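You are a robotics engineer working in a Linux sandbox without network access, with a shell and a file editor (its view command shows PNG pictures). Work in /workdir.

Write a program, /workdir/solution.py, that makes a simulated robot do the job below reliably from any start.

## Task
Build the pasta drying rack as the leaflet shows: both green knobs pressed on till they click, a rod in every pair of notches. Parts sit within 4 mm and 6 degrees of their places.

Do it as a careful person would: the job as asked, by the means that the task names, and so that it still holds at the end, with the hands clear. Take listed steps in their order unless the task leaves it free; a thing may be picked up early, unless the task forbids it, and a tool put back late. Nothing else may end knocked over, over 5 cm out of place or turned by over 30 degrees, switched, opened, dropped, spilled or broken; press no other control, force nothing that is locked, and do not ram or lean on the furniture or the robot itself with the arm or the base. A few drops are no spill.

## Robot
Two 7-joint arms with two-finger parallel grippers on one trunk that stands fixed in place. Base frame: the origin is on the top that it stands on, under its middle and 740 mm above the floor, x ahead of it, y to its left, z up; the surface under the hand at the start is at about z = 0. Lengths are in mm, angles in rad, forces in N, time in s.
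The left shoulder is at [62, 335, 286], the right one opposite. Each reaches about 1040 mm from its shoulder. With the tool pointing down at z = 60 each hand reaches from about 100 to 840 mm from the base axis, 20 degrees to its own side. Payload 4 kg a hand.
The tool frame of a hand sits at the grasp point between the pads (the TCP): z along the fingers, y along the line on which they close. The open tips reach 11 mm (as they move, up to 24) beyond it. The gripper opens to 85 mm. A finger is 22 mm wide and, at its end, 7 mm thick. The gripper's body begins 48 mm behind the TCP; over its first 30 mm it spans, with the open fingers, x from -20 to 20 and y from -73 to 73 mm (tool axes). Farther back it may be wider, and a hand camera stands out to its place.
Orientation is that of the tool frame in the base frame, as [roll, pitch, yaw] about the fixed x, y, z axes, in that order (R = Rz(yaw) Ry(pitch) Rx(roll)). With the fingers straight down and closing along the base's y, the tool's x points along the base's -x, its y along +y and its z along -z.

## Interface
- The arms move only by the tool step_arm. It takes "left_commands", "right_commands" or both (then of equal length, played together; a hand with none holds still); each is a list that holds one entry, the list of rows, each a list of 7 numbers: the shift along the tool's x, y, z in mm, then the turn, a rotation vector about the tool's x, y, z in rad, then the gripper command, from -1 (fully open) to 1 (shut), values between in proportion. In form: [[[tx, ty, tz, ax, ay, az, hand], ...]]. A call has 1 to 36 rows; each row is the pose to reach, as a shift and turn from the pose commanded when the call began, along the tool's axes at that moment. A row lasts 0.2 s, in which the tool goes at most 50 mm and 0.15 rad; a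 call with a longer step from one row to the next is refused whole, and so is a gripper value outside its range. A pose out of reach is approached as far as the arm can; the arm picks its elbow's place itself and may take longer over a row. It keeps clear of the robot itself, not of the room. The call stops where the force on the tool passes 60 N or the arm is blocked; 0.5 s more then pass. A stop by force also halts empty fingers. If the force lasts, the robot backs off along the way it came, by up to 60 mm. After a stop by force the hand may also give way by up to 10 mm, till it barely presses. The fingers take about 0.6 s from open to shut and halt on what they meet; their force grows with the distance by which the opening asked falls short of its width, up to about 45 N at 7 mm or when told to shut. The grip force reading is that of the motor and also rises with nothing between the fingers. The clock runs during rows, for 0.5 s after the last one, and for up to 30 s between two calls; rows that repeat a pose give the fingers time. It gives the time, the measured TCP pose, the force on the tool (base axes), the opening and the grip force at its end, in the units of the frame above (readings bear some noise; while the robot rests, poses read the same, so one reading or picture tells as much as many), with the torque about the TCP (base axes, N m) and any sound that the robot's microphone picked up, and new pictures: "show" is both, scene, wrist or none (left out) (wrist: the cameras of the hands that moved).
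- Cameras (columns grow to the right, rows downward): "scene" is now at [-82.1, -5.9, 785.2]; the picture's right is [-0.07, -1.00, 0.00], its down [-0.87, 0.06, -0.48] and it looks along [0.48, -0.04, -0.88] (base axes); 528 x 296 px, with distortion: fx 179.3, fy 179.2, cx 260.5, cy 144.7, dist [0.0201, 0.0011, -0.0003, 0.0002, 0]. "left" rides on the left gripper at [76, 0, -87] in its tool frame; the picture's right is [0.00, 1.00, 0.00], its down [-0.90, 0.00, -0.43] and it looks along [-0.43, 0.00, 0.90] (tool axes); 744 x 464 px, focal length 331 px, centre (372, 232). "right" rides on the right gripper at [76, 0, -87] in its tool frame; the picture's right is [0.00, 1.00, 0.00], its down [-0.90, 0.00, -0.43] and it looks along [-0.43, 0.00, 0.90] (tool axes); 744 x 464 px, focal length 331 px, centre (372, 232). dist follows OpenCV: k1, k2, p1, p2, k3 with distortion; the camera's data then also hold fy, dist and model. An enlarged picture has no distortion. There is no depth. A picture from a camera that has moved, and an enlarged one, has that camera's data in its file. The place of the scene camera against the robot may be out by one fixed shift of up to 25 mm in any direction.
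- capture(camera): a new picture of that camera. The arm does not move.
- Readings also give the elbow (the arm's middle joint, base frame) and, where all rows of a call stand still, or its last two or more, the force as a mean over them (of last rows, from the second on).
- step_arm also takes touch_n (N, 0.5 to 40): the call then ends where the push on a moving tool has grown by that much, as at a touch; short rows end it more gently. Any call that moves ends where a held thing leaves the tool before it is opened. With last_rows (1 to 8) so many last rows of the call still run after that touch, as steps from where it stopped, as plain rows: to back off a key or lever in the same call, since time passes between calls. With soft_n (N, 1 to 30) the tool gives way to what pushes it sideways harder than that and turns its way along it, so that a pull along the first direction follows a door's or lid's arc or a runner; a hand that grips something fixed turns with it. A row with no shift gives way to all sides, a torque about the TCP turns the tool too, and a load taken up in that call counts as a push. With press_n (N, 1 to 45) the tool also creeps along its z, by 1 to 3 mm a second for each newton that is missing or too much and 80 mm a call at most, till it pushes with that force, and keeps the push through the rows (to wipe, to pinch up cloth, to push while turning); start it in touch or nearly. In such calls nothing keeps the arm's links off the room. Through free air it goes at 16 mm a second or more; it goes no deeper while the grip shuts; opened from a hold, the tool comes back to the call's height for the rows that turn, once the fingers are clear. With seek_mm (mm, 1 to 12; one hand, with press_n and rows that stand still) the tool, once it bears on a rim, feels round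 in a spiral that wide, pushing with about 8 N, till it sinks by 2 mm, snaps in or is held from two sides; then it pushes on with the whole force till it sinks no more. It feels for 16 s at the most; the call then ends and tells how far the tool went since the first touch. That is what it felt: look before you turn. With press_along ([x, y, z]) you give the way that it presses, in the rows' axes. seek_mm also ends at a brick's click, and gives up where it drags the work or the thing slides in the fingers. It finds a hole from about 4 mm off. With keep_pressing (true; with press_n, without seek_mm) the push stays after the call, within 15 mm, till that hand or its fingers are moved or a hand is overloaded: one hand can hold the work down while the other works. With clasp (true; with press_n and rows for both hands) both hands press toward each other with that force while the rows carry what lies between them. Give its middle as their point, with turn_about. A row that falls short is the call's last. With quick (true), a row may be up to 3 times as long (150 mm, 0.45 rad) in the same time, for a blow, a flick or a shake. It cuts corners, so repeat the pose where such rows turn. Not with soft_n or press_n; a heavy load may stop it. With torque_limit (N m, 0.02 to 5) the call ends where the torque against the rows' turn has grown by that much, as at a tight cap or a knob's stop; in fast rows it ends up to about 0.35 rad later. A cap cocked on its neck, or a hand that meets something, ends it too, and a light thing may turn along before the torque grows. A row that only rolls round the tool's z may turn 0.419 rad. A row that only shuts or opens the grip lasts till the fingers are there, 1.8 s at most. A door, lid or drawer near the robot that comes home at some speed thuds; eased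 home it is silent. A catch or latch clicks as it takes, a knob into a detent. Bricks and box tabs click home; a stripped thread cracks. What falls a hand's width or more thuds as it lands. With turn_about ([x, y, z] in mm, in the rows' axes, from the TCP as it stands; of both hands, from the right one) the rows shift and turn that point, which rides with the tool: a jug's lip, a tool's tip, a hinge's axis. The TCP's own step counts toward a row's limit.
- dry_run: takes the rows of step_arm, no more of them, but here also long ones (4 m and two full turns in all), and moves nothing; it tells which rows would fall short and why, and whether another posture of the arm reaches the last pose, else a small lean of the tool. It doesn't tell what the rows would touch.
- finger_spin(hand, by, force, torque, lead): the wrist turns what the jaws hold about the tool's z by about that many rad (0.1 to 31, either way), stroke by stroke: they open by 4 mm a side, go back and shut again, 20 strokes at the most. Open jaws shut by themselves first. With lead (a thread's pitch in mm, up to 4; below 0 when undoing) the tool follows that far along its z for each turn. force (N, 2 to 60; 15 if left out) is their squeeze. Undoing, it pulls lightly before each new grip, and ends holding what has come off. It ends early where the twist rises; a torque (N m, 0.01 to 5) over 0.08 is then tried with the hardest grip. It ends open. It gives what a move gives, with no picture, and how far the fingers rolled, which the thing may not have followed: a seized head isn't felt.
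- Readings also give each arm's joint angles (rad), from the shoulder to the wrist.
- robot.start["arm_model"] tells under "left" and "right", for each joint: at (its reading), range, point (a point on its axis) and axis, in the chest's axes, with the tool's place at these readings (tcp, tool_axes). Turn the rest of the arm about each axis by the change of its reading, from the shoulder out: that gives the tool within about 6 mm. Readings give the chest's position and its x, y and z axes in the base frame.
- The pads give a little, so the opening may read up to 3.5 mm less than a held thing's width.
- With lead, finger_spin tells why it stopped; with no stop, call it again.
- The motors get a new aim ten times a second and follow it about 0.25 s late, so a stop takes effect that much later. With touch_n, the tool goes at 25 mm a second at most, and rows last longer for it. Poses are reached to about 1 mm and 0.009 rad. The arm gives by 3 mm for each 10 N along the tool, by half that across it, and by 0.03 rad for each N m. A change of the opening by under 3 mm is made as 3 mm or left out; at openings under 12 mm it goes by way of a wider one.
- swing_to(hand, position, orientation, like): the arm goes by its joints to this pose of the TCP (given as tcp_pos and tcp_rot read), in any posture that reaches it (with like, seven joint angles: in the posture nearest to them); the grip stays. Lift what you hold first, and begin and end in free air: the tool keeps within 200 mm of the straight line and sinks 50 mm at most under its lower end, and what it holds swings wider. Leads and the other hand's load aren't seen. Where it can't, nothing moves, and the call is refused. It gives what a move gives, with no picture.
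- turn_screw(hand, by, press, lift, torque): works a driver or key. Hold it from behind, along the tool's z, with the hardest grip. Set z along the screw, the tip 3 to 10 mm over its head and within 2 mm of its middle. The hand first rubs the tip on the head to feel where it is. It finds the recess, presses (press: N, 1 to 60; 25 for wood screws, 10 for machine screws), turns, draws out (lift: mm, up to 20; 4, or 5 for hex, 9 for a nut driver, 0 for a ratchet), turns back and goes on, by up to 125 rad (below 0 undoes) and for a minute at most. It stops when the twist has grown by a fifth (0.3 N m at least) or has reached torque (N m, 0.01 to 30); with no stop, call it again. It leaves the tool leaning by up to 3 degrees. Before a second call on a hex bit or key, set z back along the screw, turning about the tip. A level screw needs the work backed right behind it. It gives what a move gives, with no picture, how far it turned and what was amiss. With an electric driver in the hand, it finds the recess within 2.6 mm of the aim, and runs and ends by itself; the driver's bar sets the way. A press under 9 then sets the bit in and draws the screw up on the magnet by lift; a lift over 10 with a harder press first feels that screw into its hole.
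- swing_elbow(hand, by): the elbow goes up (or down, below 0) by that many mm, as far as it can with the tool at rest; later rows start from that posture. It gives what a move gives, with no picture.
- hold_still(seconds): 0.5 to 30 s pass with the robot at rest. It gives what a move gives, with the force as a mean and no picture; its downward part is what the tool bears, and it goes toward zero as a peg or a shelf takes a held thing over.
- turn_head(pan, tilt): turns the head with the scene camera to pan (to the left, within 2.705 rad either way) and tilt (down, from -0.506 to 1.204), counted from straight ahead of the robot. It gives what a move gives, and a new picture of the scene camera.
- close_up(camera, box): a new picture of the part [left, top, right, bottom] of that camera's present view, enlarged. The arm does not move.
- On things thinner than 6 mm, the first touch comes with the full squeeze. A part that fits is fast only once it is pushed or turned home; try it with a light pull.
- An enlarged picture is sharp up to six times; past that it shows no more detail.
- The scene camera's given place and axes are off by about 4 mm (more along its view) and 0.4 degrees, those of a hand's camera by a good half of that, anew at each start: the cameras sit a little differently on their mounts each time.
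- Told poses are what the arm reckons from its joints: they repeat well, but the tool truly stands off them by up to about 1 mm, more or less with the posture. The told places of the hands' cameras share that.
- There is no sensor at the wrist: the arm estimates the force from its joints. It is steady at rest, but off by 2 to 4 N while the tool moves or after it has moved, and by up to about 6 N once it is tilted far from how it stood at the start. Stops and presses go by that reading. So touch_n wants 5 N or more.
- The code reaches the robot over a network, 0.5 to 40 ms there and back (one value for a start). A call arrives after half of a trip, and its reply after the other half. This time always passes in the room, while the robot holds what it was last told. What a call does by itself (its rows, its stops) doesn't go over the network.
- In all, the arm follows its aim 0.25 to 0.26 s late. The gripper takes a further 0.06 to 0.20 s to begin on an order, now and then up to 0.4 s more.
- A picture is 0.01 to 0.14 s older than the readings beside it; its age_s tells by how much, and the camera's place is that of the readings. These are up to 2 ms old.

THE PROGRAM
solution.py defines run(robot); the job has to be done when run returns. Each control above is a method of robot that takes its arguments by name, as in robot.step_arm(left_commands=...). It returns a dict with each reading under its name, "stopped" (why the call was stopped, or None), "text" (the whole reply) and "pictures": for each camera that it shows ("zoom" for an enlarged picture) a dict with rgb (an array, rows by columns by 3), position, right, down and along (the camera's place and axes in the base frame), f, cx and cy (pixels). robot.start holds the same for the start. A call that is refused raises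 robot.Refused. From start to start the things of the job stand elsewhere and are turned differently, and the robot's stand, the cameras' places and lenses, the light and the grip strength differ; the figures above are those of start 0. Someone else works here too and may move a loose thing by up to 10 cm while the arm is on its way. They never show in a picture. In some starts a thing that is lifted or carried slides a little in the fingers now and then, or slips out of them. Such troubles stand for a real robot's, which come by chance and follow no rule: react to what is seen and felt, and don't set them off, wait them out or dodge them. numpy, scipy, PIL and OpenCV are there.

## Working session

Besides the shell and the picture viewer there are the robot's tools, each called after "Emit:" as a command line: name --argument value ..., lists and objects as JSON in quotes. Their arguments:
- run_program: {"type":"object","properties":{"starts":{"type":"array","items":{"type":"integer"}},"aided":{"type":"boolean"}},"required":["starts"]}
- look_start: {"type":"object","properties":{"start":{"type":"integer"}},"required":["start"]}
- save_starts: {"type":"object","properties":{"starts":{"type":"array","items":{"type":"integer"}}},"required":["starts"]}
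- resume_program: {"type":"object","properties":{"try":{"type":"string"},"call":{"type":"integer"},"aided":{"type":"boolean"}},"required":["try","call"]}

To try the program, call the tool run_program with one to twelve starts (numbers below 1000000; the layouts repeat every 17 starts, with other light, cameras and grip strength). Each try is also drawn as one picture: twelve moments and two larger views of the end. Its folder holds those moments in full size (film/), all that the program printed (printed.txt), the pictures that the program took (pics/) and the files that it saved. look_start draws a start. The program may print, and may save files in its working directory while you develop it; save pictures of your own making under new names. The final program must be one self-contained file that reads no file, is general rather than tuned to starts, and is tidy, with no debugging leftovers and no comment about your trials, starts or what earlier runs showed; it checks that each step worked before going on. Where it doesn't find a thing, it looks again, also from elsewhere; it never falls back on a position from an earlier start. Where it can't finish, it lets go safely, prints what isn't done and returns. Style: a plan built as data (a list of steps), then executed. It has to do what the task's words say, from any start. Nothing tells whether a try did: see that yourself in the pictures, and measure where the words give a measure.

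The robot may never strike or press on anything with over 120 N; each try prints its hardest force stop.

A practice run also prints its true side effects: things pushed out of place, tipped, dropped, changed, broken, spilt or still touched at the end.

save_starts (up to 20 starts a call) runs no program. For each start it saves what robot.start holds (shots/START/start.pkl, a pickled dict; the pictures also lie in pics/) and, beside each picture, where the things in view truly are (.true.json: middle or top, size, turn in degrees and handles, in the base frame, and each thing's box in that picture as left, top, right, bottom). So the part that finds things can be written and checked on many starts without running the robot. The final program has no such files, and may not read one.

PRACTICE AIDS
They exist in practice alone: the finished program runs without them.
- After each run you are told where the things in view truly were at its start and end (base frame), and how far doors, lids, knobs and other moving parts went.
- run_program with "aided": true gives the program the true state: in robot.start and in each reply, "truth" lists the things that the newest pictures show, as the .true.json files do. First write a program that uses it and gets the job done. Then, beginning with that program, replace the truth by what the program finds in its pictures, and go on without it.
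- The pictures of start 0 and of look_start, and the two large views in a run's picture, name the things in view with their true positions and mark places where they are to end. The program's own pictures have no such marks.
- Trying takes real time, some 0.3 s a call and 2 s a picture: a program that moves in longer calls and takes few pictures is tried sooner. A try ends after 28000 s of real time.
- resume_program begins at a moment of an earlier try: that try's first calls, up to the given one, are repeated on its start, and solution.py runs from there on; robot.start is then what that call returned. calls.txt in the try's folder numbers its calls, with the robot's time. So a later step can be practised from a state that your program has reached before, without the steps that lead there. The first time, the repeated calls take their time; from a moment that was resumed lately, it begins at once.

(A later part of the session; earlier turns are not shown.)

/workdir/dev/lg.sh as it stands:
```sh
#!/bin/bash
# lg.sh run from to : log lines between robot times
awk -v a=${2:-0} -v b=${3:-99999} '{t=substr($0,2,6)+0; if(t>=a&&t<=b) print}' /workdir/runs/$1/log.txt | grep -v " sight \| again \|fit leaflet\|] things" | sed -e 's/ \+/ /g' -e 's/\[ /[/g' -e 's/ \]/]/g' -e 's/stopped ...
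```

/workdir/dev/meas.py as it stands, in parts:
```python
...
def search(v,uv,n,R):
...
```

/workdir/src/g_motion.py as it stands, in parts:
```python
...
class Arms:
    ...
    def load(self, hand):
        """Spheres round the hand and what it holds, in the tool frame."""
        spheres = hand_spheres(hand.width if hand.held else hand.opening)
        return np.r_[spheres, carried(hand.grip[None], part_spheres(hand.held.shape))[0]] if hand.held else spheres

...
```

View /tmp/m.png

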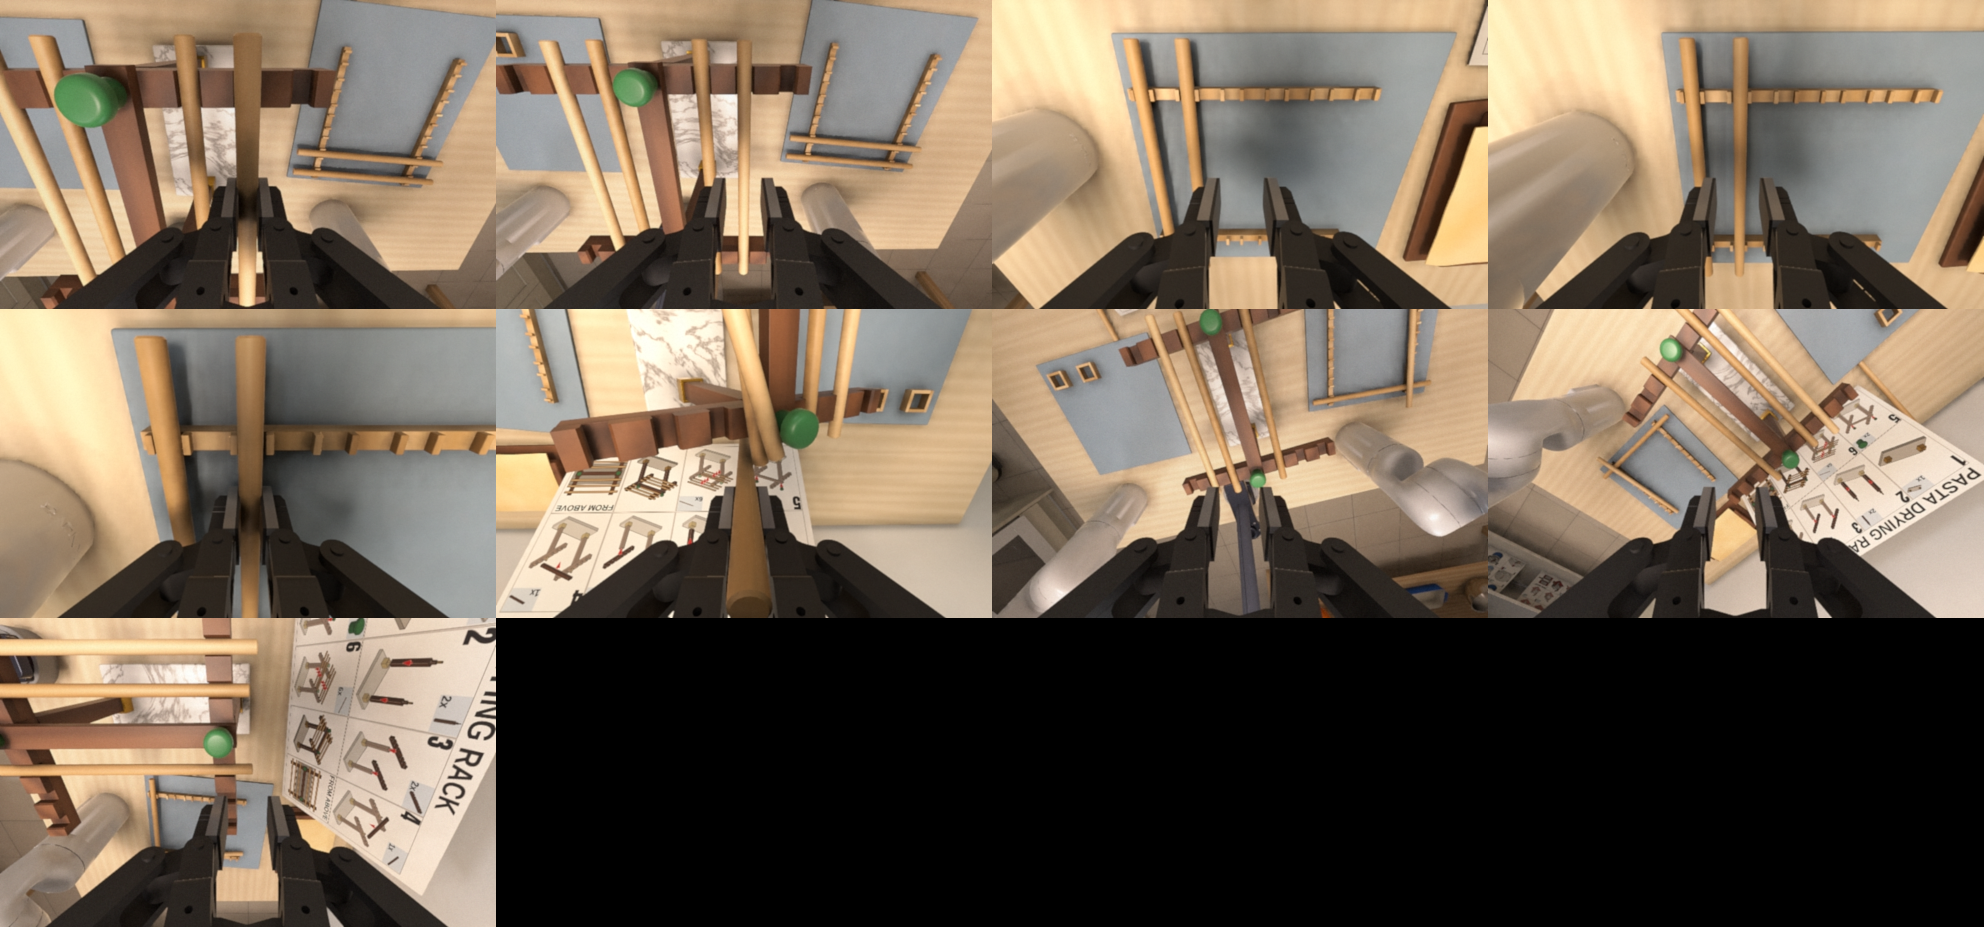

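```bash
cd /workdir && for d in runs/019_* runs/02*; do awk -v d=$(basename $d) '{if($4=="swing_to") printf "%s call %s t=%s dur %.1f; ", d,$1,$2,$2-p; p=$2}' $d/calls.txt; done | fold -w 220; echo; python3 - <<'E'
import pickle,numpy as np
s=pickle.load(open('/workdir/shots/10/start.pkl','rb'))
print(np.array(s['arm_model']['left']['range']).round(2).tolist())
for t in (1157,1202):
    r=pickle.load(open(f'/workdir/runs/023_start78/state_{t}.pkl','rb'))['readings']; print(t,r['left_joint angles'],r['left_tcp_pos'],r['left_tcp_rot']); print(r['text'][:900])
E
cat /tmp/mc_lean.out | awk '{print $1,$3}' | sort | uniq -c; cat /tmp/mc_flat.out | awk '{print $1,$3}' | sort | uniq -c
```

```text
019_start17 call 52 t=122.7 dur 2.6; 019_start17 call 202 t=315.8 dur 2.0; 019_start20 call 37 t=87.0 dur 2.6; 019_start20 call 99 t=184.6 dur 1.8; 019_start22 call 51 t=118.9 dur 3.3; 019_start22 call 136 t=229.6 dur 1.
1; 019_start22 call 421 t=552.2 dur 2.1; 019_start23 call 51 t=115.5 dur 2.7; 019_start23 call 350 t=475.7 dur 2.1; 019_start24 call 51 t=120.2 dur 3.5; 019_start25 call 438 t=634.2 dur 2.5; 019_start25 call 616 t=894.7 
dur 3.2; 019_start26 call 51 t=119.4 dur 2.9; 019_start26 call 167 t=267.6 dur 1.2; 019_start27 call 193 t=294.2 dur 1.8; 019_start28 call 52 t=127.2 dur 3.6; 020_start29 call 147 t=234.4 dur 2.0; 020_start29 call 577 t=
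811.2 dur 3.2; 020_start30 call 53 t=122.5 dur 2.5; 020_start30 call 390 t=581.0 dur 0.8; 020_start31 call 131 t=218.1 dur 0.8; 020_start31 call 421 t=550.6 dur 5.1; 020_start32 call 541 t=707.5 dur 1.6; 020_start34 call
 175 t=337.6 dur 2.2; 020_start34 call 501 t=790.4 dur 3.0; 020_start35 call 380 t=570.6 dur 1.9; 020_start36 call 534 t=706.5 dur 3.4; 020_start42 call 112 t=203.5 dur 2.9; 020_start42 call 162 t=294.4 dur 3.9; 020_star
t42 call 456 t=699.6 dur 2.4; 020_start43 call 51 t=119.8 dur 3.7; 020_start43 call 591 t=885.3 dur 2.3; 020_start44 call 180 t=279.2 dur 2.6; 020_start44 call 332 t=454.5 dur 2.3; 020_start44 call 359 t=491.5 dur 1.9; 0
20_start44 call 611 t=818.2 dur 3.7; 020_start45 call 51 t=119.1 dur 2.5; 020_start45 call 153 t=269.2 dur 2.7; 020_start45 call 339 t=545.7 dur 2.2; 021_start51 call 52 t=127.0 dur 2.7; 021_start51 call 217 t=396.5 dur 
2.8; 021_start51 call 304 t=564.0 dur 2.3; 021_start51 call 348 t=657.8 dur 2.9; 021_start51 call 487 t=961.7 dur 2.8; 021_start51 call 615 t=1199.2 dur 2.8; 021_start52 call 195 t=315.4 dur 2.3; 021_start53 call 186 t=3
38.2 dur 2.3; 021_start53 call 653 t=928.2 dur 4.0; 021_start53 call 779 t=1142.2 dur 1.9; 021_start54 call 36 t=92.5 dur 2.5; 021_start54 call 525 t=866.6 dur 3.0; 021_start55 call 139 t=237.5 dur 3.1; 021_start55 call 
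147 t=260.2 dur 4.2; 021_start55 call 284 t=532.0 dur 2.6; 021_start55 call 602 t=939.4 dur 3.6; 021_start55 call 1069 t=1758.8 dur 2.7; 021_start56 call 52 t=125.0 dur 3.5; 021_start56 call 331 t=586.0 dur 1.3; 021_star
t56 call 398 t=676.7 dur 2.5; 021_start56 call 448 t=777.0 dur 3.3; 021_start56 call 541 t=970.2 dur 3.6; 021_start56 call 634 t=1153.4 dur 3.5; 021_start56 call 727 t=1336.8 dur 3.4; 021_start57 call 51 t=124.0 dur 3.2;
 021_start57 call 131 t=229.0 dur 1.2; 021_start57 call 166 t=274.4 dur 0.8; 021_start57 call 655 t=1002.6 dur 3.0; 021_start57 call 976 t=1563.0 dur 2.8; 021_start57 call 1092 t=1756.6 dur 3.1; 021_start57 call 1144 t=1
852.9 dur 4.8; 021_start57 call 1237 t=2006.5 dur 2.1; 021_start58 call 52 t=122.4 dur 2.9; 021_start58 call 198 t=315.0 dur 4.3; 021_start58 call 512 t=742.4 dur 2.3; 021_start58 call 610 t=933.2 dur 3.8; 021_start58 ca
ll 799 t=1285.6 dur 3.6; 022_start59 call 167 t=273.7 dur 3.8; 022_start59 call 270 t=407.7 dur 3.8; 022_start59 call 409 t=667.6 dur 2.4; 022_start59 call 670 t=1054.3 dur 3.7; 022_start59 call 845 t=1424.3 dur 4.5; 022
_start60 call 51 t=119.2 dur 2.9; 022_start60 call 99 t=188.2 dur 3.1; 022_start60 call 228 t=360.5 dur 1.5; 022_start61 call 118 t=222.4 dur 3.3; 022_start61 call 260 t=536.2 dur 3.5; 022_start61 call 358 t=751.6 dur 1.
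2; 022_start61 call 402 t=850.3 dur 3.5; 022_start62 call 37 t=90.9 dur 2.1; 022_start62 call 53 t=123.5 dur 2.8; 022_start62 call 224 t=364.6 dur 2.5; 022_start62 call 550 t=957.6 dur 2.4; 022_start62 call 791 t=1305.6 
dur 4.7; 022_start62 call 987 t=1671.9 dur 2.4; 022_start62 call 1080 t=1856.8 dur 2.5; 022_start63 call 251 t=442.8 dur 1.6; 022_start63 call 268 t=473.7 dur 2.8; 022_start63 call 270 t=482.8 dur 3.1; 022_start63 call 2
81 t=510.3 dur 4.3; 022_start63 call 338 t=638.9 dur 1.5; 022_start63 call 475 t=935.7 dur 2.8; 022_start63 call 568 t=1059.8 dur 3.0; 022_start63 call 906 t=1525.6 dur 1.8; 022_start64 call 51 t=122.2 dur 2.4; 022_start
64 call 189 t=304.5 dur 2.8; 022_start64 call 272 t=488.0 dur 1.7; 022_start64 call 344 t=625.3 dur 3.1; 022_start64 call 492 t=791.2 dur 2.7; 022_start64 call 555 t=923.4 dur 0.8; 022_start65 call 294 t=473.8 dur 2.2; 0
22_start65 call 358 t=555.4 dur 1.9; 022_start65 call 634 t=932.5 dur 1.6; 022_start65 call 1040 t=1783.2 dur 1.2; 022_start66 call 477 t=1037.5 dur 2.8; 022_start66 call 595 t=1240.2 dur 4.1; 022_start66 call 850 t=1663
.0 dur 3.5; 022_start66 call 1041 t=1880.0 dur 4.0; 022_start66 call 1054 t=1914.8 dur 3.9; 023_start67 call 169 t=276.0 dur 3.7; 023_start67 call 254 t=386.3 dur 3.1; 023_start69 call 498 t=680.9 dur 1.7; 023_start71 ca
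ll 36 t=91.6 dur 2.4; 023_start71 call 164 t=269.1 dur 2.7; 023_start71 call 525 t=703.4 dur 3.0; 023_start72 call 538 t=736.1 dur 3.2; 023_start73 call 51 t=121.5 dur 2.6; 023_start73 call 498 t=710.5 dur 2.0; 023_start
73 call 612 t=864.5 dur 3.4; 023_start74 call 51 t=123.8 dur 2.7; 023_start74 call 131 t=233.6 dur 1.2; 023_start74 call 202 t=326.2 dur 3.0; 023_start74 call 527 t=745.1 dur 3.6; 023_start75 call 50 t=121.2 dur 2.7; 023
_start76 call 130 t=243.5 dur 3.8; 023_start76 call 197 t=357.3 dur 0.8; 023_start76 call 498 t=710.8 dur 2.9; 023_start77 call 52 t=124.7 dur 3.0; 023_start78 call 285 t=484.3 dur 3.9; 023_start78 call 552 t=930.9 dur 4
.7; 023_start78 call 752 t=1201.1 dur 8.7; 
[[-3.05, 3.05], [-2.2, 2.2], [-3.05, 3.05], [0.03, 2.53], [-3.05, 3.05], [-2.04, 2.04], [-3.05, 3.05]]
1157 [-1.4, 0.08, -0.042, 1.477, 0.01, 1.583, 0.759] [131.6, 670.3, 400.1] [-3.136, 0.003, 0.597]
time: 1157.9
left_tcp_pos: [131.6, 670.3, 400.1]
left_tcp_rot: [-3.136, 0.003, 0.597]
left_force: [-1.3, -1.5, 1.8]
left_mean force: [-1.09, -1.46, 1.85]
left_moment: [0.22, -0.15, 0.02]
left_width: 21.2
left_grip_force: 0.0
left_joint angles: [-1.4, 0.08, -0.042, 1.477, 0.01, 1.583, 0.759]
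left_elbow: [59.9, 364.0, 705.0]
right_tcp_pos: [319.8, -148.2, 345.7]
right_tcp_rot: [-3.14, 0.026, -0.012]
right_force: [-2.4, 0.2, -2.3]
right_mean force: [-2.4, 0.14, -2.31]
right_moment: [0.09, -0.4, -0.04]
right_width: 21.2
right_grip_force: 0.2
right_joint angles: [0.206, 0.045, -0.401, 1.693, 0.002, 1.426, -0.621]
right_elbow: [77.0, -332.4, 706.0]
chest position: [0.1, -0.0, 285.7]
chest axes: [[1.0, 0.0, 0.0], [0.0, 1.0, 0.0], [0.0, 0.0, 1.0]]
head pan, tilt: [0.082, 1.065]
1202 [0.642, 0.358, -0.079, 1.367, 0.021, 1.412, 2.44] [410.2, 33.7, 323.0] [-3.133, 0.002, 3.124]
time: 1202.1
left_tcp_pos: [410.2, 33.7, 323.0]
left_tcp_rot: [-3.133, 0.002, 3.124]
left_force: [-2.5, -4.3, 1.7]
left_mean force: [-2.47, -4.34, 1.85]
left_moment: [-0.25, -0.38, -0.09]
left_width: 12.0
left_grip_force: 40.7
left_joint angles: [0.642, 0.358, -0.079, 1.367, 0.021, 1.412, 2.44]
left_elbow: [181.1, 246.2, 679.9]
right_tcp_pos: [130.1, -670.0, 400.1]
right_tcp_rot: [-3.14, -0.002, -0.595]
right_force: [0.1, 0.5, -0.5]
right_mean force: [0.1, 0.46, -0.44]
right_moment: [0.01, -0.07, 0.01]
right_width: 21.2
right_grip_force: 0.0
right_joint angles: [-0.876, 0.073, 0.55, 1.494, -0.04, 1.587, 0.829]
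right_elbow: [77.1, -360.0, 705.0]
chest position: [0.1, -0.0, 285.7]
chest axes: [[1.0, 0.0, 0.0], [0.0, 1.0, 0.0], [0.0, 0.0, 1.0]]
head pan, tilt: [0.082, 1.065]
      4 FAIL bar
     16 OK arm
     12 OK bar
     16 OK post
     32 OK rod
      1 FAIL bar
      1 FAIL knob
     48 OK arm
     47 OK bar
     47 OK knob
     48 OK post
     48 OK rod
```

```bash
cd /workdir && for r in 73 76 68 75 74; do echo == $r; bash dev/lg.sh 023_start$r 0 2000 250 | grep -v "fit inspect\|fit mate" | grep -B7 -A3 TROUBLE | cut -c1-250; done; cat runs/02*/log.txt runs/019*/log.txt | grep "reply" | sed 's/.*F \[[^]]*\] //' | sed 's/[0-9]\+/N/g' | cut -c1-200 | sort | uniq -c | sort -rn | head -20
```

```text
== 73
[305.4] fit held arm (1) [428.8 115.1 283.3] rpy[-0.1 -0.6 -56.1] sup 0.95 fill 1.00 found 634 miss 38 len 365 #24 moved [0.3 -0. 0.2] rpy[-0.1 -0.7 0.1]  grip [57.3 0.8 29.3] rpy[179.9 0.5 179.9]
[311.3] insert arm 2 short -0.4 rel [-0.1 -0. -0.4] rpy[-0. 0.3 0.2] F [-0.3 -1.4 2.8]
[315.8] STEP tie bar cpu 73
[315.8] choice left cost 0.4 thing [400. 348. 13.] grasp (-30, 6) lean 0.0 tool [395.6 377.9 34.1] rpy[180. 0.1 98.4] setdown False q [-0.15 0.23 0. 2.25 -0. 0.67 -1.56]
[329.9] fit examine bar [400.3 348.5 7.6] rpy[-0. 0. 98.5] sup 0.99 fill 0.98 found 999 miss 7 len 790 #27 moved [0.3 -0.3 0.2] rpy[-0. -0.1 0.1] 
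[337.1] fit held bar (1) [401.6 348.8 7.2] rpy[0. -0.5 -81.5] sup 1.00 fill 1.00 found 253 miss 1 len 221 #28 moved [0.1 0.4 -1.] rpy[0. -0.4 -0.1]  grip [-29.6 0.4 27.1] rpy[-180. 0.4 -179.9]
[338.7] reply left [395.9 377.4 87.3] rpy[179.9 0.2 98.6] w 0.0 F [-1.2 0.3 -3.5] ['stopped in row 5 (left hand): the held thing left the tool; the commanded pose is now the measured one']
[338.7] TROUBLE Trouble('a move fell short') ['carry_out:2120', 'move:1089']
[414.6] STEP tie bar cpu 117
[414.6] choice left cost 0.6 thing [401. 348. 14.] grasp (-30, 6) lean 0.0 tool [396.2 378.1 34.3] rpy[180. 0.4 99.] setdown False q [-0.15 0.23 0. 2.25 -0.01 0.67 -1.56]
[414.6] route left [[399.0, 90.0, 370.0], [360.0, 335.0, 230.0], [347.0, 371.0, 139.0]]
== 76
[171.2] fit held post (1) [248.7 -31.1 67.1] rpy[-0.2 0.2 12.1] sup 0.99 fill 0.98 found 541 miss 13 len 454 #6 moved [0.1 -0. -0.1] rpy[-0. 0. 0.]  grip [0.2 0.1 206.1] rpy[179.9 0. 179.9]
[176.1] insert post 1 short -0.5 rel [-0.1 -1. -0.5] rpy[-0.2 -0. -0.1] F [-0.8 1.5 6.6]
[181.2] STEP post 2 cpu 56
[181.2] choice left cost 0.2 thing [444. 459. 133.] grasp (0, 190) lean 0.0 tool [444. 459.4 213.8] rpy[-179.9 -0. -87.6] setdown False q [-0.3 0.35 0. 1.39 -0. 1.4 1.83]
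[188.8] fit examine post [444.4 459.1 7.1] rpy[-0. -0.1 4.5] sup 0.96 fill 0.86 found 724 miss 74 len 460 #9 moved [0.1 -0.1 -1.7] rpy[0. -0. 2.1] 
[196.2] fit held post (1) [444. 459.1 7.6] rpy[-0.1 0. 94.8] sup 0.93 fill 0.93 found 270 miss 60 len 233 #10 moved [-0.7 -0.4 -0.1] rpy[-0.2 0.1 0.1]  grip [0.8 -0.4 203.5] rpy[179.8 -0.1 179.9]
[197.6] reply left [443.5 459.2 260.5] rpy[-180. 0.1 -85.3] w 12.0 F [-0.4 0.3 -0.3] ['stopped in row 5 (left hand): the held thing left the tool; the commanded pose is now the measured one']
[197.6] TROUBLE Trouble('a move fell short') ['carry_out:2120', 'move:1089']
[205.3] fit held post (2) [434.3 176.6 26.7] rpy[0.1 -0.3 89.7] sup 0.98 fill 0.97 found 432 miss 14 len 359 #11 moved [0.5 0.6 -33.7] rpy[0.1 -0.2 -0.1]  grip [0.3 0. 237.1] rpy[179.9 0.1 180.]
[205.3] setdown [435. 175. 0.] rpy[0. 0. 90.]
[209.0] reply left [435.7 175.5 236.8] rpy[-180. -0.1 -90.3] w 12.0 F [-1.5 0.6 1.2] ["touch
== 68
[384.0] fit held knob (1) [313.6 -174.8 299.7] rpy[0.7 0.6 94.6] sup 1.00 fill 0.86 found 139 miss 0 len 139 #41 moved [0. 0.1 -0.1] rpy[0.4 0.3 -0.1]  grip [-0. 3.6 28.4] rpy[-168.2 -1.1 179.8]
[387.4] insert knob 1 short -1.5 rel [-0.2 0.1 -1.5] rpy[0.1 0.2 -0.3] F [1.8 1.6 4.1]
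[389.5] reply left [312. -178.6 287.1] rpy[-167.9 0.4 -85.2] w 23.6 F [2.3 1.7 18.7] ['heard: snap']
[395.7] STEP knob 2 cpu 82
[395.7] choice left cost 3.8 thing [465. 38. 14.] grasp (0, 20) lean -0.35 tool [467.4 34.5 33.] rpy[-180. 20.1 -62.] setdown False q [0.65 0.99 0. 0.88 0.14 1.59 0.41]
[395.7] route left [[295.0, -180.0, 370.0], [429.0, -70.0, 321.0], [528.0, 26.0, 132.0]]
[403.6] fit examine knob [466.2 38.6 -0.8] rpy[0. 0. -15.6] sup 1.00 fill 0.74 found 365 miss 3 len 368 #44 moved [0.8 0.4 -1.7] rpy[0. 0. 1.4] 
[413.1] TROUBLE Trouble("the knob wasn't caught") ['carry_out:2117', 'seize:1968']
[483.9] STEP knob 2 cpu 105
[483.9] choice right cost 3.8 thing [503. 94. 12.] grasp (0, 20) lean 0.0 tool [502.7 93.6 29.8] rpy[180. 0. 154.2] setdown False q [0.79 1. 0. 0.8 0. 1.35 1.9]
[520.2] fit examine knob [502.8 93.8 -1.8] rpy[-0. -0. 2.2] sup 0.94 fill 0.79 found 321 miss 30 len 351 #58 moved [0.2 0.3 -1.2] rpy[-0. -0. -2.] 
== 75
[206.6] fit held post (1) [177.6 47.6 99.6] rpy[-0.1 -0.1 88.2] sup 0.99 fill 0.93 found 509 miss 4 len 413 #11 moved [0.4 0.1 0.4] rpy[0. -0.2 0.1]  grip [-0.2 0.7 205.6] rpy[-179.6 0.2 179.9]
[209.1] fit held post (1) [202. 31.1 68.8] rpy[-0. -0.1 88.2] sup 1.00 fill 0.96 found 534 miss 0 len 434 #12 moved [0. -0. 0.] rpy[-0. -0. 0.]  grip [-0.2 0.6 205.5] rpy[-179.6 0.2 179.9]
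[213.6] insert post 2 short -0.6 rel [-0.3 -0.3 -0.6] rpy[-0.1 -0.2 -0.1] F [0.4 0.6 6.8]
[218.4] STEP arm 1 cpu 60
[218.4] choice right cost 0.6 thing [211. 340. 24.] grasp (57, 13) lean 0 tool [212.1 283.1 39.7] rpy[-179.9 -0.2 91.6] setdown False q [1.25 0.95 0. 0.88 -0. 1.32 0.35]
[224.7] route right [[130.0, -670.0, 400.0], [290.0, 227.0, 219.0], [262.0, 284.0, 145.0]]
[237.9] fit examine arm [207.4 340.3 8.3] rpy[0. 0.2 91.7] sup 0.94 fill 0.81 found 1410 miss 80 len 733 #15 moved [0.1 3.1 -3.1] rpy[-0. 0.4 0.1] 
[246.9] TROUBLE Trouble("the arm wasn't caught") ['carry_out:2117', 'seize:1968']
[248.9] route right [[208.0, 284.0, 96.0], [169.0, -626.0, 413.0], [130.0, -670.0, 400.0]]
[332.8] STEP arm 1 cpu 149
[332.8] choice right cost 3.3 thing [264. 321. 16.] grasp (92, 13) lean 0 tool [263.7 228.5 30.1] rpy[-179.9 -0.9 89.9] setdown False q [1.14 0.85 0. 1.11 -0.01 1.17 0.43]
== 74
[680.9] STEP rod 6 cpu 100
[680.9] choice left cost 3.8 thing [211. -283. 28.] grasp (-50, 0) lean 0.0 tool [217.7 -233.2 39.5] rpy[180. 0.6 82.3] setdown False q [1.22 0.83 -0. 1.12 -0. 1.19 -2.65]
[680.9] route left [[398.0, 147.0, 346.0], [322.0, 13.0, 385.0], [267.0, -239.0, 144.0]]
[689.9] fit examine rod [211.2 -283. 25.4] rpy[-0. -0. 82.3] sup 0.99 fill 0.81 found 771 miss 7 len 777 #82 moved [-0.1 -0.2 -2.2] rpy[-0. -0.6 -0.] 
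[696.9] fit held rod (1) [210.2 -283.1 27.] rpy[-0.2 -0.1 -97.6] sup 1.00 fill 0.74 found 180 miss 0 len 180 #83 moved [0.5 -0.1 1.1] rpy[-0. -0.1 0.2]  grip [-49.2 -0.1 12.2] rpy[180. 0.1 179.8]
[698.9] route left [[218.0, -235.0, 124.0], [378.0, -74.0, 418.0], [450.0, -84.0, 322.0]]
[708.8] reply left [436.3 -80.4 336.2] rpy[178.7 0.6 -129.4] w 0.0 F [-0.8 -0.7 0.9] ['heard: thud', 'stopped in row 9 (left hand): the held thing left the tool; the commanded pose is now the measured one']
[708.8] TROUBLE Trouble('the part has slipped out') ['carry_out:2124', 'insert:2044', 'sight:2020', 'travel:1376']
[789.8] STEP rod 6 cpu 117
[789.8] choice left cost 4.5 thing [375. -86. 27.] grasp (-50, 0) lean 0.0 tool [362.3 -134.7 39.4] rpy[-180. 0.4 -105.] setdown False q [1.06 0.65 -0. 1.48 0.01 1.02 0.77]
[789.8] route left [[400.0, 91.0, 371.0], [318.0, -188.0, 259.0], [314.0, -123.0, 144.0]]
    100 ["stopped in row N (left hand): the force on the tool changed by as much as was asked; the commanded pose now lies on the row's line, as far along as the tool got"]
     97 ['heard: snap']
     80 ["stopped in row N (right hand): the force on the tool changed by as much as was asked; the commanded pose now lies on the row's line, as far along as the tool got"]
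     27 ['heard: thud']
     12 ['stopped in row N (left hand): the held thing left the tool; the commanded pose is now the measured one']
      3 ['stopped in row N (right hand): the held thing left the tool; the commanded pose is now the measured one']
      3 ['heard: thud, thud']
      3 ['heard: thud', 'stopped in row N (right hand): the held thing left the tool; the commanded pose is now the measured one']
      2 ['heard: thud', 'stopped in row N (left hand): the held thing left the tool; the commanded pose is now the measured one']
      1 ['heard: thud, thud, thud']
      1 ['heard: thud, thud', 'stopped in row N (left hand): the held thing left the tool; the commanded pose is now the measured one']
```

```bash
cd /workdir && cp solution.py /tmp/solution_023.py && cat > solution.py <<'E'
def run(robot):
    print(robot.start["text"])
    r = robot.dry_run(left_commands=[[[0, 0, 0, 0, 0, 0.1, 1]]])
    print(r["text"])
E
grep -h "FAIL\|!\|Error" /tmp/mc_lean.out /tmp/mc_flat.out | cut -c1-220
```

```text
FAIL 7 bar rest 8 el 68 layout 16 [126, 269, 122] 3 1s !no bar is seen that can be taken to its seat
FAIL 17 bar rest 8 el 70 layout 12 [174, -30, 124] -47 1s !no bar is seen that can be taken to its seat
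FAIL 57 bar rest 8 el 54 layout 1 [188, -291, 109] 19 3s !no bar is seen that can be taken to its seat
FAIL 67 bar rest 7 el 23 layout 13 [290, -39, 54] -77 1s !no bar is seen that can be taken to its seat
OK   87 bar rest 8 layout 10 [129, 178, 11] 74 116s r:58,-0,0.00 r:92,5,0.87 !there is no free way l:-58,10,0.75 l:-30,6,0.00
FAIL 107 bar rest 8 layout 1 [223, -135, 11] -134 0s !no bar is seen that can be taken to its seat
FAIL 128 knob rest 10 layout 12 [126, 27, 12] 151 0s !no knob is seen that can be taken to its seat
```

Emit:
resume_program --try "023_start78" --call 751

```text
start 78: the program ran to its end; ended at 1192 s after 1 calls; force stops 0; side effects: dr rod1 is still touched; dr rod2 does not stay where it was left; dr rod5 does not stay where it was left; picture: runs/024_start78/film.png
truly, at the start (base frame, mm): marble rack base middle [269.0, -74.0, 26.0], turned 179.0 degrees; rack post middle [406.0, 326.0, 133.0], turned -92.0 degrees; notched arm middle [159.0, 324.0, 21.0], turned 170.0 degrees; rack post middle [403.0, 251.0, 133.0], turned -92.0 degrees; notched arm middle [247.0, 237.0, 21.0], turned -2.0 degrees; tie bar middle [304.0, 235.0, 14.0], turned -92.0 degrees; drying rod middle [176.0, -369.0, 26.0], turned 174.0 degrees; drying rod middle [216.0, -374.0, 26.0], turned 174.0 degrees; drying rod middle [256.0, -378.0, 26.0], turned 174.0 degrees; drying rod middle [295.0, -383.0, 26.0], turned 174.0 degrees; drying rod middle [335.0, -387.0, 26.0], turned 174.0 degrees; drying rod middle [375.0, -392.0, 26.0], turned 174.0 degrees; green knob middle [455.0, 92.0, 12.0], turned -127.0 degrees; green knob middle [331.0, 35.0, 13.0], turned -92.0 degrees; drying rack leaflet middle [580.0, -80.0, 133.0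], turned -90.0 degrees; rod board middle [300.0, -383.0, 13.0], turned -96.0 degrees
truly, at the end (base frame, mm): marble rack base middle [269.0, -70.0, 33.0], turned 179.0 degrees; rack post middle [375.0, -51.0, 152.0], turned -1.0 degrees; notched arm middle [165.0, -40.0, 240.0], turned 179.0 degrees; rack post middle [164.0, -52.0, 152.0], turned 179.0 degrees; notched arm middle [376.0, -35.0, 240.0], turned 2.0 degrees; tie bar middle [270.0, -35.0, 259.0], turned -179.0 degrees; drying rod middle [175.0, -369.0, 26.0], turned 174.0 degrees; drying rod middle [390.0, -163.0, 292.0], turned -34.0 degrees; drying rod middle [270.0, 38.0, 238.0], turned -90.0 degrees; drying rod middle [271.0, -111.0, 259.0], turned -89.0 degrees; drying rod middle [271.0, -76.0, 254.0], turned -89.0 degrees; drying rod middle [270.0, 3.0, 243.0], turned 97.0 degrees; green knob middle [165.0, -34.0, 278.0], turned 142.0 degrees; green knob middle [376.0, -29.0, 277.0], turned -20.0 degrees; drying rack leaflet middle [580.0, -80.0, 133.0], turned -90.0 degrees; rod board middle [299.0, -383.0, 13.0], turned -96.0 degrees
time: 1192.4
left_tcp_pos: [388.3, -144.5, 372.9]
left_tcp_rot: [3.025, -0.18, -0.845]
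left_force: [-2.9, -7.5, 3.3]
left_moment: [-1.03, -0.36, -0.01]
left_width: 12.0
left_grip_force: 40.7
left_joint angles: [0.529, 0.628, -0.855, 0.97, 0.419, 1.499, -0.354]
left_elbow: [273.9, 214.0, 629.0]
right_tcp_pos: [129.9, -670.0, 400.3]
right_tcp_rot: [-3.14, -0.002, -0.595]
right_force: [-0.2, 0.7, -0.5]
right_moment: [-0.04, -0.14, -0.02]
right_width: 21.2
right_grip_force: 0.1
right_joint angles: [-0.876, 0.073, 0.55, 1.494, -0.04, 1.587, 0.829]
right_elbow: [77.1, -359.9, 704.9]
left joints allow a turn about the tool's z of: [3.665, -2.967]
chest position: [0.1, -0.0, 285.7]
chest axes: [[1.0, 0.0, 0.0], [0.0, 1.0, 0.0], [0.0, 0.0, 1.0]]
head pan, tilt: [0.082, 1.065]
every row is in reach
```

```bash
cd /workdir && cp /tmp/solution_023.py solution.py; grep -H "fit held" runs/018_*/log.txt runs/019_*/log.txt runs/02*/log.txt | python3 -c "
import sys,re,collections,numpy as np
d=collections.defaultdict(list)
for l in sys.stdin:
    m=re.search(r'runs/(\S+)/log.txt:\[ *([\d.]+)\].*held (\w+) \((\d+)\).* sup ([\d.]+).* moved \[(.*?)\] rpy\[(.*?)\]',l)
    if not m: continue
    t=np.array(m[6].split(),float); a=np.array(m[7].split(),float)
    d[m[3]].append(1)
    if np.abs(a).max()>(2.5 if m[3]!='knob' else 8) or np.abs(t).max()>5: print(m[1],m[2],m[3],'n',m[4],'sup',m[5],t,a)
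print({k:len(v) for k,v in d.items()})
" | sort -k3,3 -s; echo; grep -H -B3 "left the tool" runs/018_*/log.txt runs/019_*/log.txt runs/02*/log.txt | grep "fit held\|left the tool" | sed 's/ \+/ /g' | sed -e 's/runs.//' -e 's/.log.txt//' -e 's/sup.*grip/grip/' -e 's/stopped in row/row/' -e 's/: the held.*//' | cut -c1-170
```

```text
{'post': 345, 'arm': 321, 'bar': 177, 'knob': 384, 'rod': 918}
019_start28 386.6 arm n 1 sup 1.00 [ 0.9  0.2 -5.7] [-0.  -3.3 -0.1]
020_start30 423.0 arm n 1 sup 1.00 [  2.5  -0.2 -10. ] [ 0.1 -8.2  0.2]
020_start34 399.0 arm n 1 sup 1.00 [ 0.9 -0.1 -3.7] [ 0.1 -2.8  0.1]
020_start34 436.4 arm n 1 sup 1.00 [ 1.3 -0.1 -5.8] [ 0.  -4.7  0.1]
021_start51 520.2 arm n 1 sup 1.00 [ 1.1 -0.1 -4. ] [-0.  -3.3  0.1]
021_start54 380.3 arm n 1 sup 0.90 [ 1.2  0.1 -7.4] [-0.  -4.3 -0. ]
022_start64 410.6 arm n 19 sup 0.87 [-7.2  0.9 37. ] [  0.1 -29.   -0.1]
022_start64 422.3 arm n 1 sup 0.89 [14.8 -0.7  2.7] [ 0.1 -0.8  0.1]
023_start74 267.5 arm n 1 sup 1.00 [ 0.8 -0.1 -3.8] [-0.1 -3.3  0.1]
023_start74 301.5 arm n 1 sup 0.97 [ 1.5 -0.2 -5.8] [ 0.  -4.9  0.2]
020_start31 319.5 bar n 1 sup 1.00 [-0.5 -0.  -3.6] [ 0.   3.7 -0.1]
020_start35 451.9 bar n 1 sup 1.00 [-0.8  0.1 -4.5] [0.  5.  0.1]
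020_start42 482.8 bar n 1 sup 1.00 [-0.2  0.3 -3.3] [-0.   2.6  0.3]
021_start57 466.5 bar n 1 sup 1.00 [-0.4 -0.3 -2.3] [-0.   3.  -0.4]
022_start62 890.4 bar n 1 sup 0.99 [-2.   0.3 -4.6] [-0.   3.3  0.4]
023_start73 472.0 bar n 1 sup 0.99 [-0.2  0.  -1.9] [-0.   2.8  0.1]
019_start17 545.7 knob n 10 sup 0.92 [-0.3 -3.6  1.1] [-10.2  -2.9  -3.4]
019_start24 363.2 knob n 10 sup 0.98 [-0.1 -3.9 -2. ] [-12.4   0.3  -0. ]
019_start28 565.4 knob n 10 sup 0.99 [-0.1 -4.1  0.7] [-13.6   0.3  -0.2]
020_start30 504.8 knob n 10 sup 1.00 [ 0.6 -4.6 -0.4] [-15.4   0.1  -0.1]
020_start35 499.9 knob n 1 sup 1.00 [-0.1 -3.5  2.3] [-11.4   1.8  -0.3]
021_start52 444.2 knob n 2 sup 1.00 [  0.9   0.3 -14.5] [0.7 1.  0. ]
021_start57 503.2 knob n 2 sup 1.00 [-0.   3.3  0.7] [10.8  0.7  0. ]
021_start57 701.6 knob n 12 sup 1.00 [ 0.6 -4.   1.4] [-12.9  -3.1  -0. ]
022_start66 1709.7 knob n 1 sup 0.99 [-0.1  2.4  0.8] [8.3 0.5 0.1]
020_start35 203.9 post n 2 sup 0.99 [ -0.1   0.5 -38.2] [ 0.1 -0.2 -0.1]
021_start51 181.3 post n 2 sup 0.95 [  0.1   1.1 -33.8] [0.3 0.  0.1]
021_start54 185.3 post n 1 sup 0.98 [  1.6   0.6 -16.9] [ 0.2 -2.3  0.2]
021_start55 219.6 post n 2 sup 0.99 [  0.1   0.6 -34.3] [0.1 0.  0.1]
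022_start66 961.5 post n 1 sup 0.98 [-15.3   0.4   1.7] [ 0.2  9.5 -0.1]
023_start76 205.3 post n 2 sup 0.98 [  0.5   0.6 -33.7] [ 0.1 -0.2 -0.1]
019_start17 628.4 rod n 1 sup 0.98 [-0.5 -0.1 -7.2] [-0.   6.4 -0.1]
019_start17 671.1 rod n 1 sup 0.98 [ -0.2  -0.1 -10.1] [ 0.   8.4 -0.2]
019_start17 731.5 rod n 1 sup 0.98 [-2.  -0.  -3.4] [-0.   3.4 -0. ]
019_start17 745.1 rod n 1 sup 1.00 [-12.   -0.    0.2] [ 0.  -0.2 -0. ]
019_start17 757.6 rod n 1 sup 0.95 [12.  -0.   0.3] [ 0.  -0.1 -0. ]
019_start18 497.5 rod n 1 sup 0.99 [-12.1   0.   -0.6] [-0. -0.  0.]
019_start18 501.7 rod n 1 sup 0.99 [12.  -0.  -0.8] [ 0.   0.5 -0. ]
019_start18 504.1 rod n 1 sup 0.99 [-12.   -0.    0.5] [-0.  -0.4 -0. ]
019_start18 506.0 rod n 1 sup 0.98 [ 5.1 -0.   0.4] [-0.  -0.2  0. ]
019_start18 509.0 rod n 1 sup 0.99 [ 6.9  0.  -0.7] [ 0.   0.5 -0. ]
019_start18 512.1 rod n 1 sup 0.99 [-12.   -0.    0.2] [-0.  -0.4 -0. ]
019_start18 514.0 rod n 1 sup 0.99 [-12.    0.    0.1] [0.  0.1 0. ]
019_start18 515.9 rod n 1 sup 0.97 [-6.  0.  1.] [-0.  -0.7  0. ]
019_start18 518.9 rod n 2 sup 0.99 [29.9 -0.1 -2.5] [ 0.   1.3 -0. ]
019_start22 562.9 rod n 1 sup 0.99 [-12.1  -0.2   0.1] [ 0.  -0.4 -0. ]
019_start22 571.1 rod n 1 sup 1.00 [12.  -0.  -1.1] [0.  0.3 0.1]
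019_start22 573.3 rod n 1 sup 0.99 [-12.1   0.1   0.7] [ 0.  -0.5  0. ]
019_start22 575.5 rod n 1 sup 0.99 [12.  -0.1 -0.5] [ 0.   0.4 -0. ]
019_start22 577.8 rod n 1 sup 0.99 [-6.1  0.   0.7] [ 0.  -0.4  0. ]
019_start22 581.5 rod n 1 sup 1.00 [ 6.1  0.  -3.3] [0.  1.9 0. ]
019_start26 634.9 rod n 1 sup 0.99 [-0.2  0.  -4.2] [0.  3.4 0. ]
019_start28 697.7 rod n 1 sup 0.94 [-0.1  0.2 -5.5] [0.  4.6 0.1]
020_start29 841.0 rod n 1 sup 1.00 [-0.2  0.1 -3.9] [-0.   3.7  0.1]
020_start30 639.4 rod n 1 sup 0.90 [  1.8   0.1 -18.4] [ 0.  12.2  0. ]
020_start30 641.8 rod n 2 sup 1.00 [14.5 -0.   0.7] [ 0.  -0.5 -0. ]
020_start31 598.8 rod n 1 sup 0.93 [ 1.3  1.4 14.9] [0.  0.1 0.1]
020_start31 606.5 rod n 1 sup 1.00 [ -1.4  -1.2 -15.4] [ 0.  -0.2 -0. ]
020_start34 603.4 rod n 3 sup 0.90 [  6.6  -1.8 -20.3] [-0.4 27.  -0.8]
020_start35 667.0 rod n 1 sup 0.99 [  0.8  -0.  -14.3] [ 0.   7.6 -0.1]
020_start42 782.2 rod n 1 sup 0.99 [-13.8  -0.1   2.6] [ 0.  -1.3 -0.1]
021_start54 1081.0 rod n 1 sup 1.00 [-0.1  0.1 -2.8] [-0.   2.6  0.1]
021_start54 1183.8 rod n 1 sup 1.00 [-0.7 -0.6 10.3] [ 0.  -5.4 -0.3]
021_start54 1239.4 rod n 1 sup 1.00 [-0.2 -0.1 -5.6] [-0.   4.1 -0.1]
021_start55 1558.0 rod n 1 sup 0.90 [-0.3 -0.4 -6.1] [-0.   5.3 -0.4]
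021_start55 1769.9 rod n 1 sup 0.99 [ 10.2   0.3 -15.2] [-0.  -3.4  0.4]
021_start57 882.2 rod n 1 sup 1.00 [-0.2 -0.1 -4.5] [ 0.   4.2 -0.1]
021_start57 920.8 rod n 1 sup 0.93 [ -0.2  -0.2 -19.2] [ 0.  14.8 -0.2]
021_start57 1298.4 rod n 1 sup 1.00 [-0.2 -0.  -4.5] [ 0.   4.1 -0. ]
021_start57 1573.0 rod n 1 sup 0.99 [-0.8  0.2 -8.6] [-0.  -2.3  0.1]
021_start57 2176.2 rod n 1 sup 0.93 [  2.5  -0.8 -14.7] [-0.  -5.7 -0. ]
022_start59 889.8 rod n 1 sup 1.00 [-0.5 -0.2  5.7] [-0.  -1.4 -0.1]
022_start59 1741.7 rod n 1 sup 1.00 [-0.8  0.2 -6.1] [ 0.3  3.7 -1.6]
022_start62 1023.0 rod n 1 sup 0.99 [ 0.   0.2 -2.3] [-0.   3.7  0. ]
022_start65 1086.9 rod n 1 sup 1.00 [-0.8  0.5 -7.4] [0.  7.5 0.3]
022_start66 2317.8 rod n 1 sup 0.99 [ 0.1  0.1 -4.6] [-0.   3.2  0.1]
023_start74 580.0 rod n 1 sup 0.99 [ -0.6  -0.  -10.4] [0. 9. 0.]
023_start74 586.4 rod n 1 sup 0.99 [ 0.4 -0.  -2.5] [ 0.  3. -0.]
023_start74 665.4 rod n 1 sup 1.00 [-0.2  0.1 -4.3] [0.  3.5 0.1]
023_start76 629.0 rod n 4 sup 0.99 [ -6.9   0.4 -35.3] [ 0.1 37.1  0.3]
023_start78 1003.9 rod n 1 sup 0.99 [-0.1  0.2 -5.1] [-0.   3.8  0.1]
023_start78 1202.1 rod n 19 sup 0.53 [-10.4   0.5   2.4] [0.  3.7 1.2]

018_start2-[ 168.6] fit held post [347.5 -55.5 96.2] rpy[ 0.4 -0.2 7.2] grip [ -0.2 0.1 208.3] rpy[-179.8 0.3 179.8]
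018_start2:[ 179.0] reply left [499.5 264.2 349.5] rpy[ 176.9 4.8 -101.4] w 0.0 F [-1.3 -0.6 1.4] ['heard: thud', 'row 11 (left hand)
019_start25-[ 161.8] fit held post (1) [447.9 386.5 9.6] rpy[ 0. -0.8 94.9] grip [ -2.1 -0.3 204.6] rpy[180. 0.7 180. ]
019_start25:[ 164.9] reply left [407.3 154.9 276.8] rpy[ 179.1 0.8 -127.9] w 0.0 F [-0.7 -0.2 -0.1] ['row 7 (left hand)
019_start28-[ 429.7] fit held bar (1) [346.1 238.3 7.7] rpy[ -0.2 -0.4 -91.5] grip [-30.1 0.2 27.1] rpy[180. 0.7 179.5]
019_start28:[ 431.5] reply right [349. 266.8 71.4] rpy[-179.7 -0.2 88.1] w 0.0 F [-2.2 0.1 -0.7] ['row 1 (right hand)
020_start29-[ 375.4] fit held knob (1) [418.2 355.3 7.1] rpy[ 0.3 0.7 -152.1] grip [ 0.5 0.1 29.8] rpy[-179.8 -0.6 -180. ]
020_start29:[ 379.6] reply left [305.4 226.1 306.1] rpy[-166.7 -0.9 24.4] w 0.0 F [ 1.9 -0.2 -0.3] ['heard: thud', 'row 1 (left hand)
020_start34-[ 158.7] fit held post (1) [443.1 309.4 7.8] rpy[ 0.3 0.2 95. ] grip [ 0.6 -0.2 205.8] rpy[ 180. -0.1 -179.9]
020_start34:[ 162.8] reply left [432.1 -12.1 287.1] rpy[ 179.4 -2.2 -146.5] w 0.0 F [-0.1 0.8 -0.2] ['row 12 (left hand)
020_start35-[ 195.3] fit held post (1) [466.3 225. 7.6] rpy[-0. 0.1 90.6] grip [ 0.3 -1.4 205.4] rpy[179.5 -0. 179.9]
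020_start35:[ 196.8] reply left [466.7 225.1 254.6] rpy[179.6 0. -89.5] w 11.9 F [-2. 0.2 -2.2] ['row 4 (left hand)
020_start43-[ 408.0] fit held arm (1) [239. 352.2 8.8] rpy[ -0.2 0.3 -89.4] grip [56.3 0.8 29.7] rpy[-179.9 0.2 -179.8]
020_start43:[ 411.1] reply right [282.1 255.3 213.9] rpy[178.2 1.4 93.5] w 0.0 F [2.5 0. 1.4] ['row 4 (right hand)
021_start51-[ 168.5] fit held post (5) [440.8 309.5 8.5] rpy[-0.4 0.2 95.2] grip [ -0.1 -1.8 205.8] rpy[ 179.3 0.2 -179.9]
021_start51:[ 170.6] reply left [440.9 310.8 263.1] rpy[179.9 -0.4 -84.7] w 11.9 F [ 0.7 -0.6 -1.6] ['row 5 (left hand)
021_start55-[1769.9] fit held rod (1) [ 334.4 -283.1 4.4] rpy[ 0.2 -3.2 -13.2] grip [-60.2 0.3 34.8] rpy[180. 3.4 179.6]
021_start55:[1775.5] reply left [ 325.7 -135.6 424.2] rpy[-165. -13.3 -139.9] w 0.0 F [-1.4 0.1 -0.5] ['heard: thud, thud', 'row 3 (left hand)
021_start57-[1573.0] fit held rod (1) [ 337.3 -210.5 4.6] rpy[ 0.1 -2.3 -7.8] grip [-49.2 0.2 28.9] rpy[180. 2.3 179.9]
021_start57:[1577.6] reply left [ 404.8 -131.8 302.2] rpy[179.8 -1.8 171.5] w 0.0 F [ 0.8 -0.7 -1. ] ['row 5 (left hand)
021_start57-[2176.2] fit held rod (1) [ 325.9 -104.7 4.9] rpy[ -0.1 -5.6 -17.1] grip [-2.9 -0.8 35.6] rpy[ 180. 5.7 -180. ]
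021_start57:[2177.6] reply right [ 325. -103.2 98. ] rpy[180. 0.2 163. ] w 0.0 F [ 1.3 -2.1 1.9] ['row 5 (right hand)
022_start62-[ 334.3] fit held bar (1) [350.8 237.9 7.2] rpy[ 0.3 -0. -92.2] grip [-30.2 0. 27.7] rpy[-180. 0.3 -179.9]
022_start62:[ 338.4] reply right [515.8 191.3 292.4] rpy[160.9 -2.2 101.9] w 0.0 F [-0.8 0.4 0.5] ['heard: thud', 'row 7 (right hand)
022_start66-[ 159.4] fit held post (19) [443.9 348.6 6.3] rpy[-0.3 0.6 92.5] grip [ 0.9 -1.1 207.3] rpy[179.5 -0.6 179.8]
022_start66:[ 165.7] reply left [378.5 111.7 282.8] rpy[ 177.8 1.6 -122.2] w 0.0 F [ 0.2 -0.1 1.1] ['row 7 (left hand)
022_start66-[ 638.8] fit held post (1) [371.3 211.5 32. ] rpy[ 0.7 88.7 -95.8] grip [ 98.8 1.6 166.6] rpy[-179.7 -34.1 -179.8]
022_start66:[ 640.3] reply left [350.4 19.4 106.6] rpy[179.6 -54.4 84.2] w 0.0 F [ 1.1 -1. -2.1] ['row 5 (left hand)
022_start66-[ 847.0] fit held post (1) [367.3 209.2 33.6] rpy[ -1.7 89.3 -96. ] grip [-41.5 0.8 50.1] rpy[179.8 -55.1 -0.2]
022_start66:[ 849.5] reply left [363.7 146.7 113.2] rpy[179.9 34.3 -94.5] w 0.0 F [-0.3 -0.1 0. ] ['row 1 (left hand)
022_start66-[2118.0] fit held rod (1) [ 22.3 -123.9 7.9] rpy[ -0.1 -0.4 -153.9] grip [-69.8 0.2 18.1] rpy[-180. 0.5 -179.8]
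022_start66:[2119.3] reply left [ 85.8 -93.6 71.8] rpy[180. 0.4 26.3] w 0.0 F [1.1 1.1 0. ] ['row 4 (left hand)
023_start73-[ 337.1] fit held bar (1) [401.6 348.8 7.2] rpy[ 0. -0.5 -81.5] grip [-29.6 0.4 27.1] rpy[-180. 0.4 -179.9]
023_start73:[ 338.7] reply left [395.9 377.4 87.3] rpy[179.9 0.2 98.6] w 0.0 F [-1.2 0.3 -3.5] ['row 5 (left hand)
023_start74-[ 696.9] fit held rod (1) [ 210.2 -283.1 27. ] rpy[ -0.2 -0.1 -97.6] grip [-49.2 -0.1 12.2] rpy[180. 0.1 179.8]
023_start74:[ 708.8] reply left [436.3 -80.4 336.2] rpy[ 178.7 0.6 -129.4] w 0.0 F [-0.8 -0.7 0.9] ['heard: thud', 'row 9 (left hand)
023_start76-[ 196.2] fit held post (1) [444. 459.1 7.6] rpy[-0.1 0. 94.8] grip [ 0.8 -0.4 203.5] rpy[179.8 -0.1 179.9]
023_start76:[ 197.6] reply left [443.5 459.2 260.5] rpy[-180. 0.1 -85.3] w 12.0 F [-0.4 0.3 -0.3] ['row 5 (left hand)
023_start78-[ 452.0] fit held bar (1) [303. 236.2 8.3] rpy[ 0.1 -0. -91.9] grip [-30.4 -0.2 26.7] rpy[ 180. 0.1 -179.8]
023_start78:[ 455.6] reply right [378.2 175.4 214. ] rpy[179.8 -0.1 110.4] w 0.0 F [-0.3 0. -0.9] ['heard: thud', 'row 5 (right hand)
023_start78-[ 632.0] fit held bar (1) [331.5 461.4 115.9] rpy[-165.7 89.6 79.1] grip [52.9 0. -2.4] rpy[ 179.9 -34.6 -179.8]
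023_start78:[ 639.8] reply right [460.9 82.6 267.4] rpy[170.7 -41.5 51. ] w 0.0 F [-1.2 -0.1 0.3] ['heard: thud', 'row 5 (right hand)
023_start78-[1202.1] fit held rod (19) [450. 33.6 313.2] rpy[-0.5 3.7 0.1] grip [-39.8 0.5 10.2] rpy[-180. -3.7 178.9]
023_start78:[1214.3] reply left [552.4 312. 175.9] rpy[180. 0.1 -57.2] w 0.0 F [-1.3 -1.3 0. ] ['row 18 (left hand)
```

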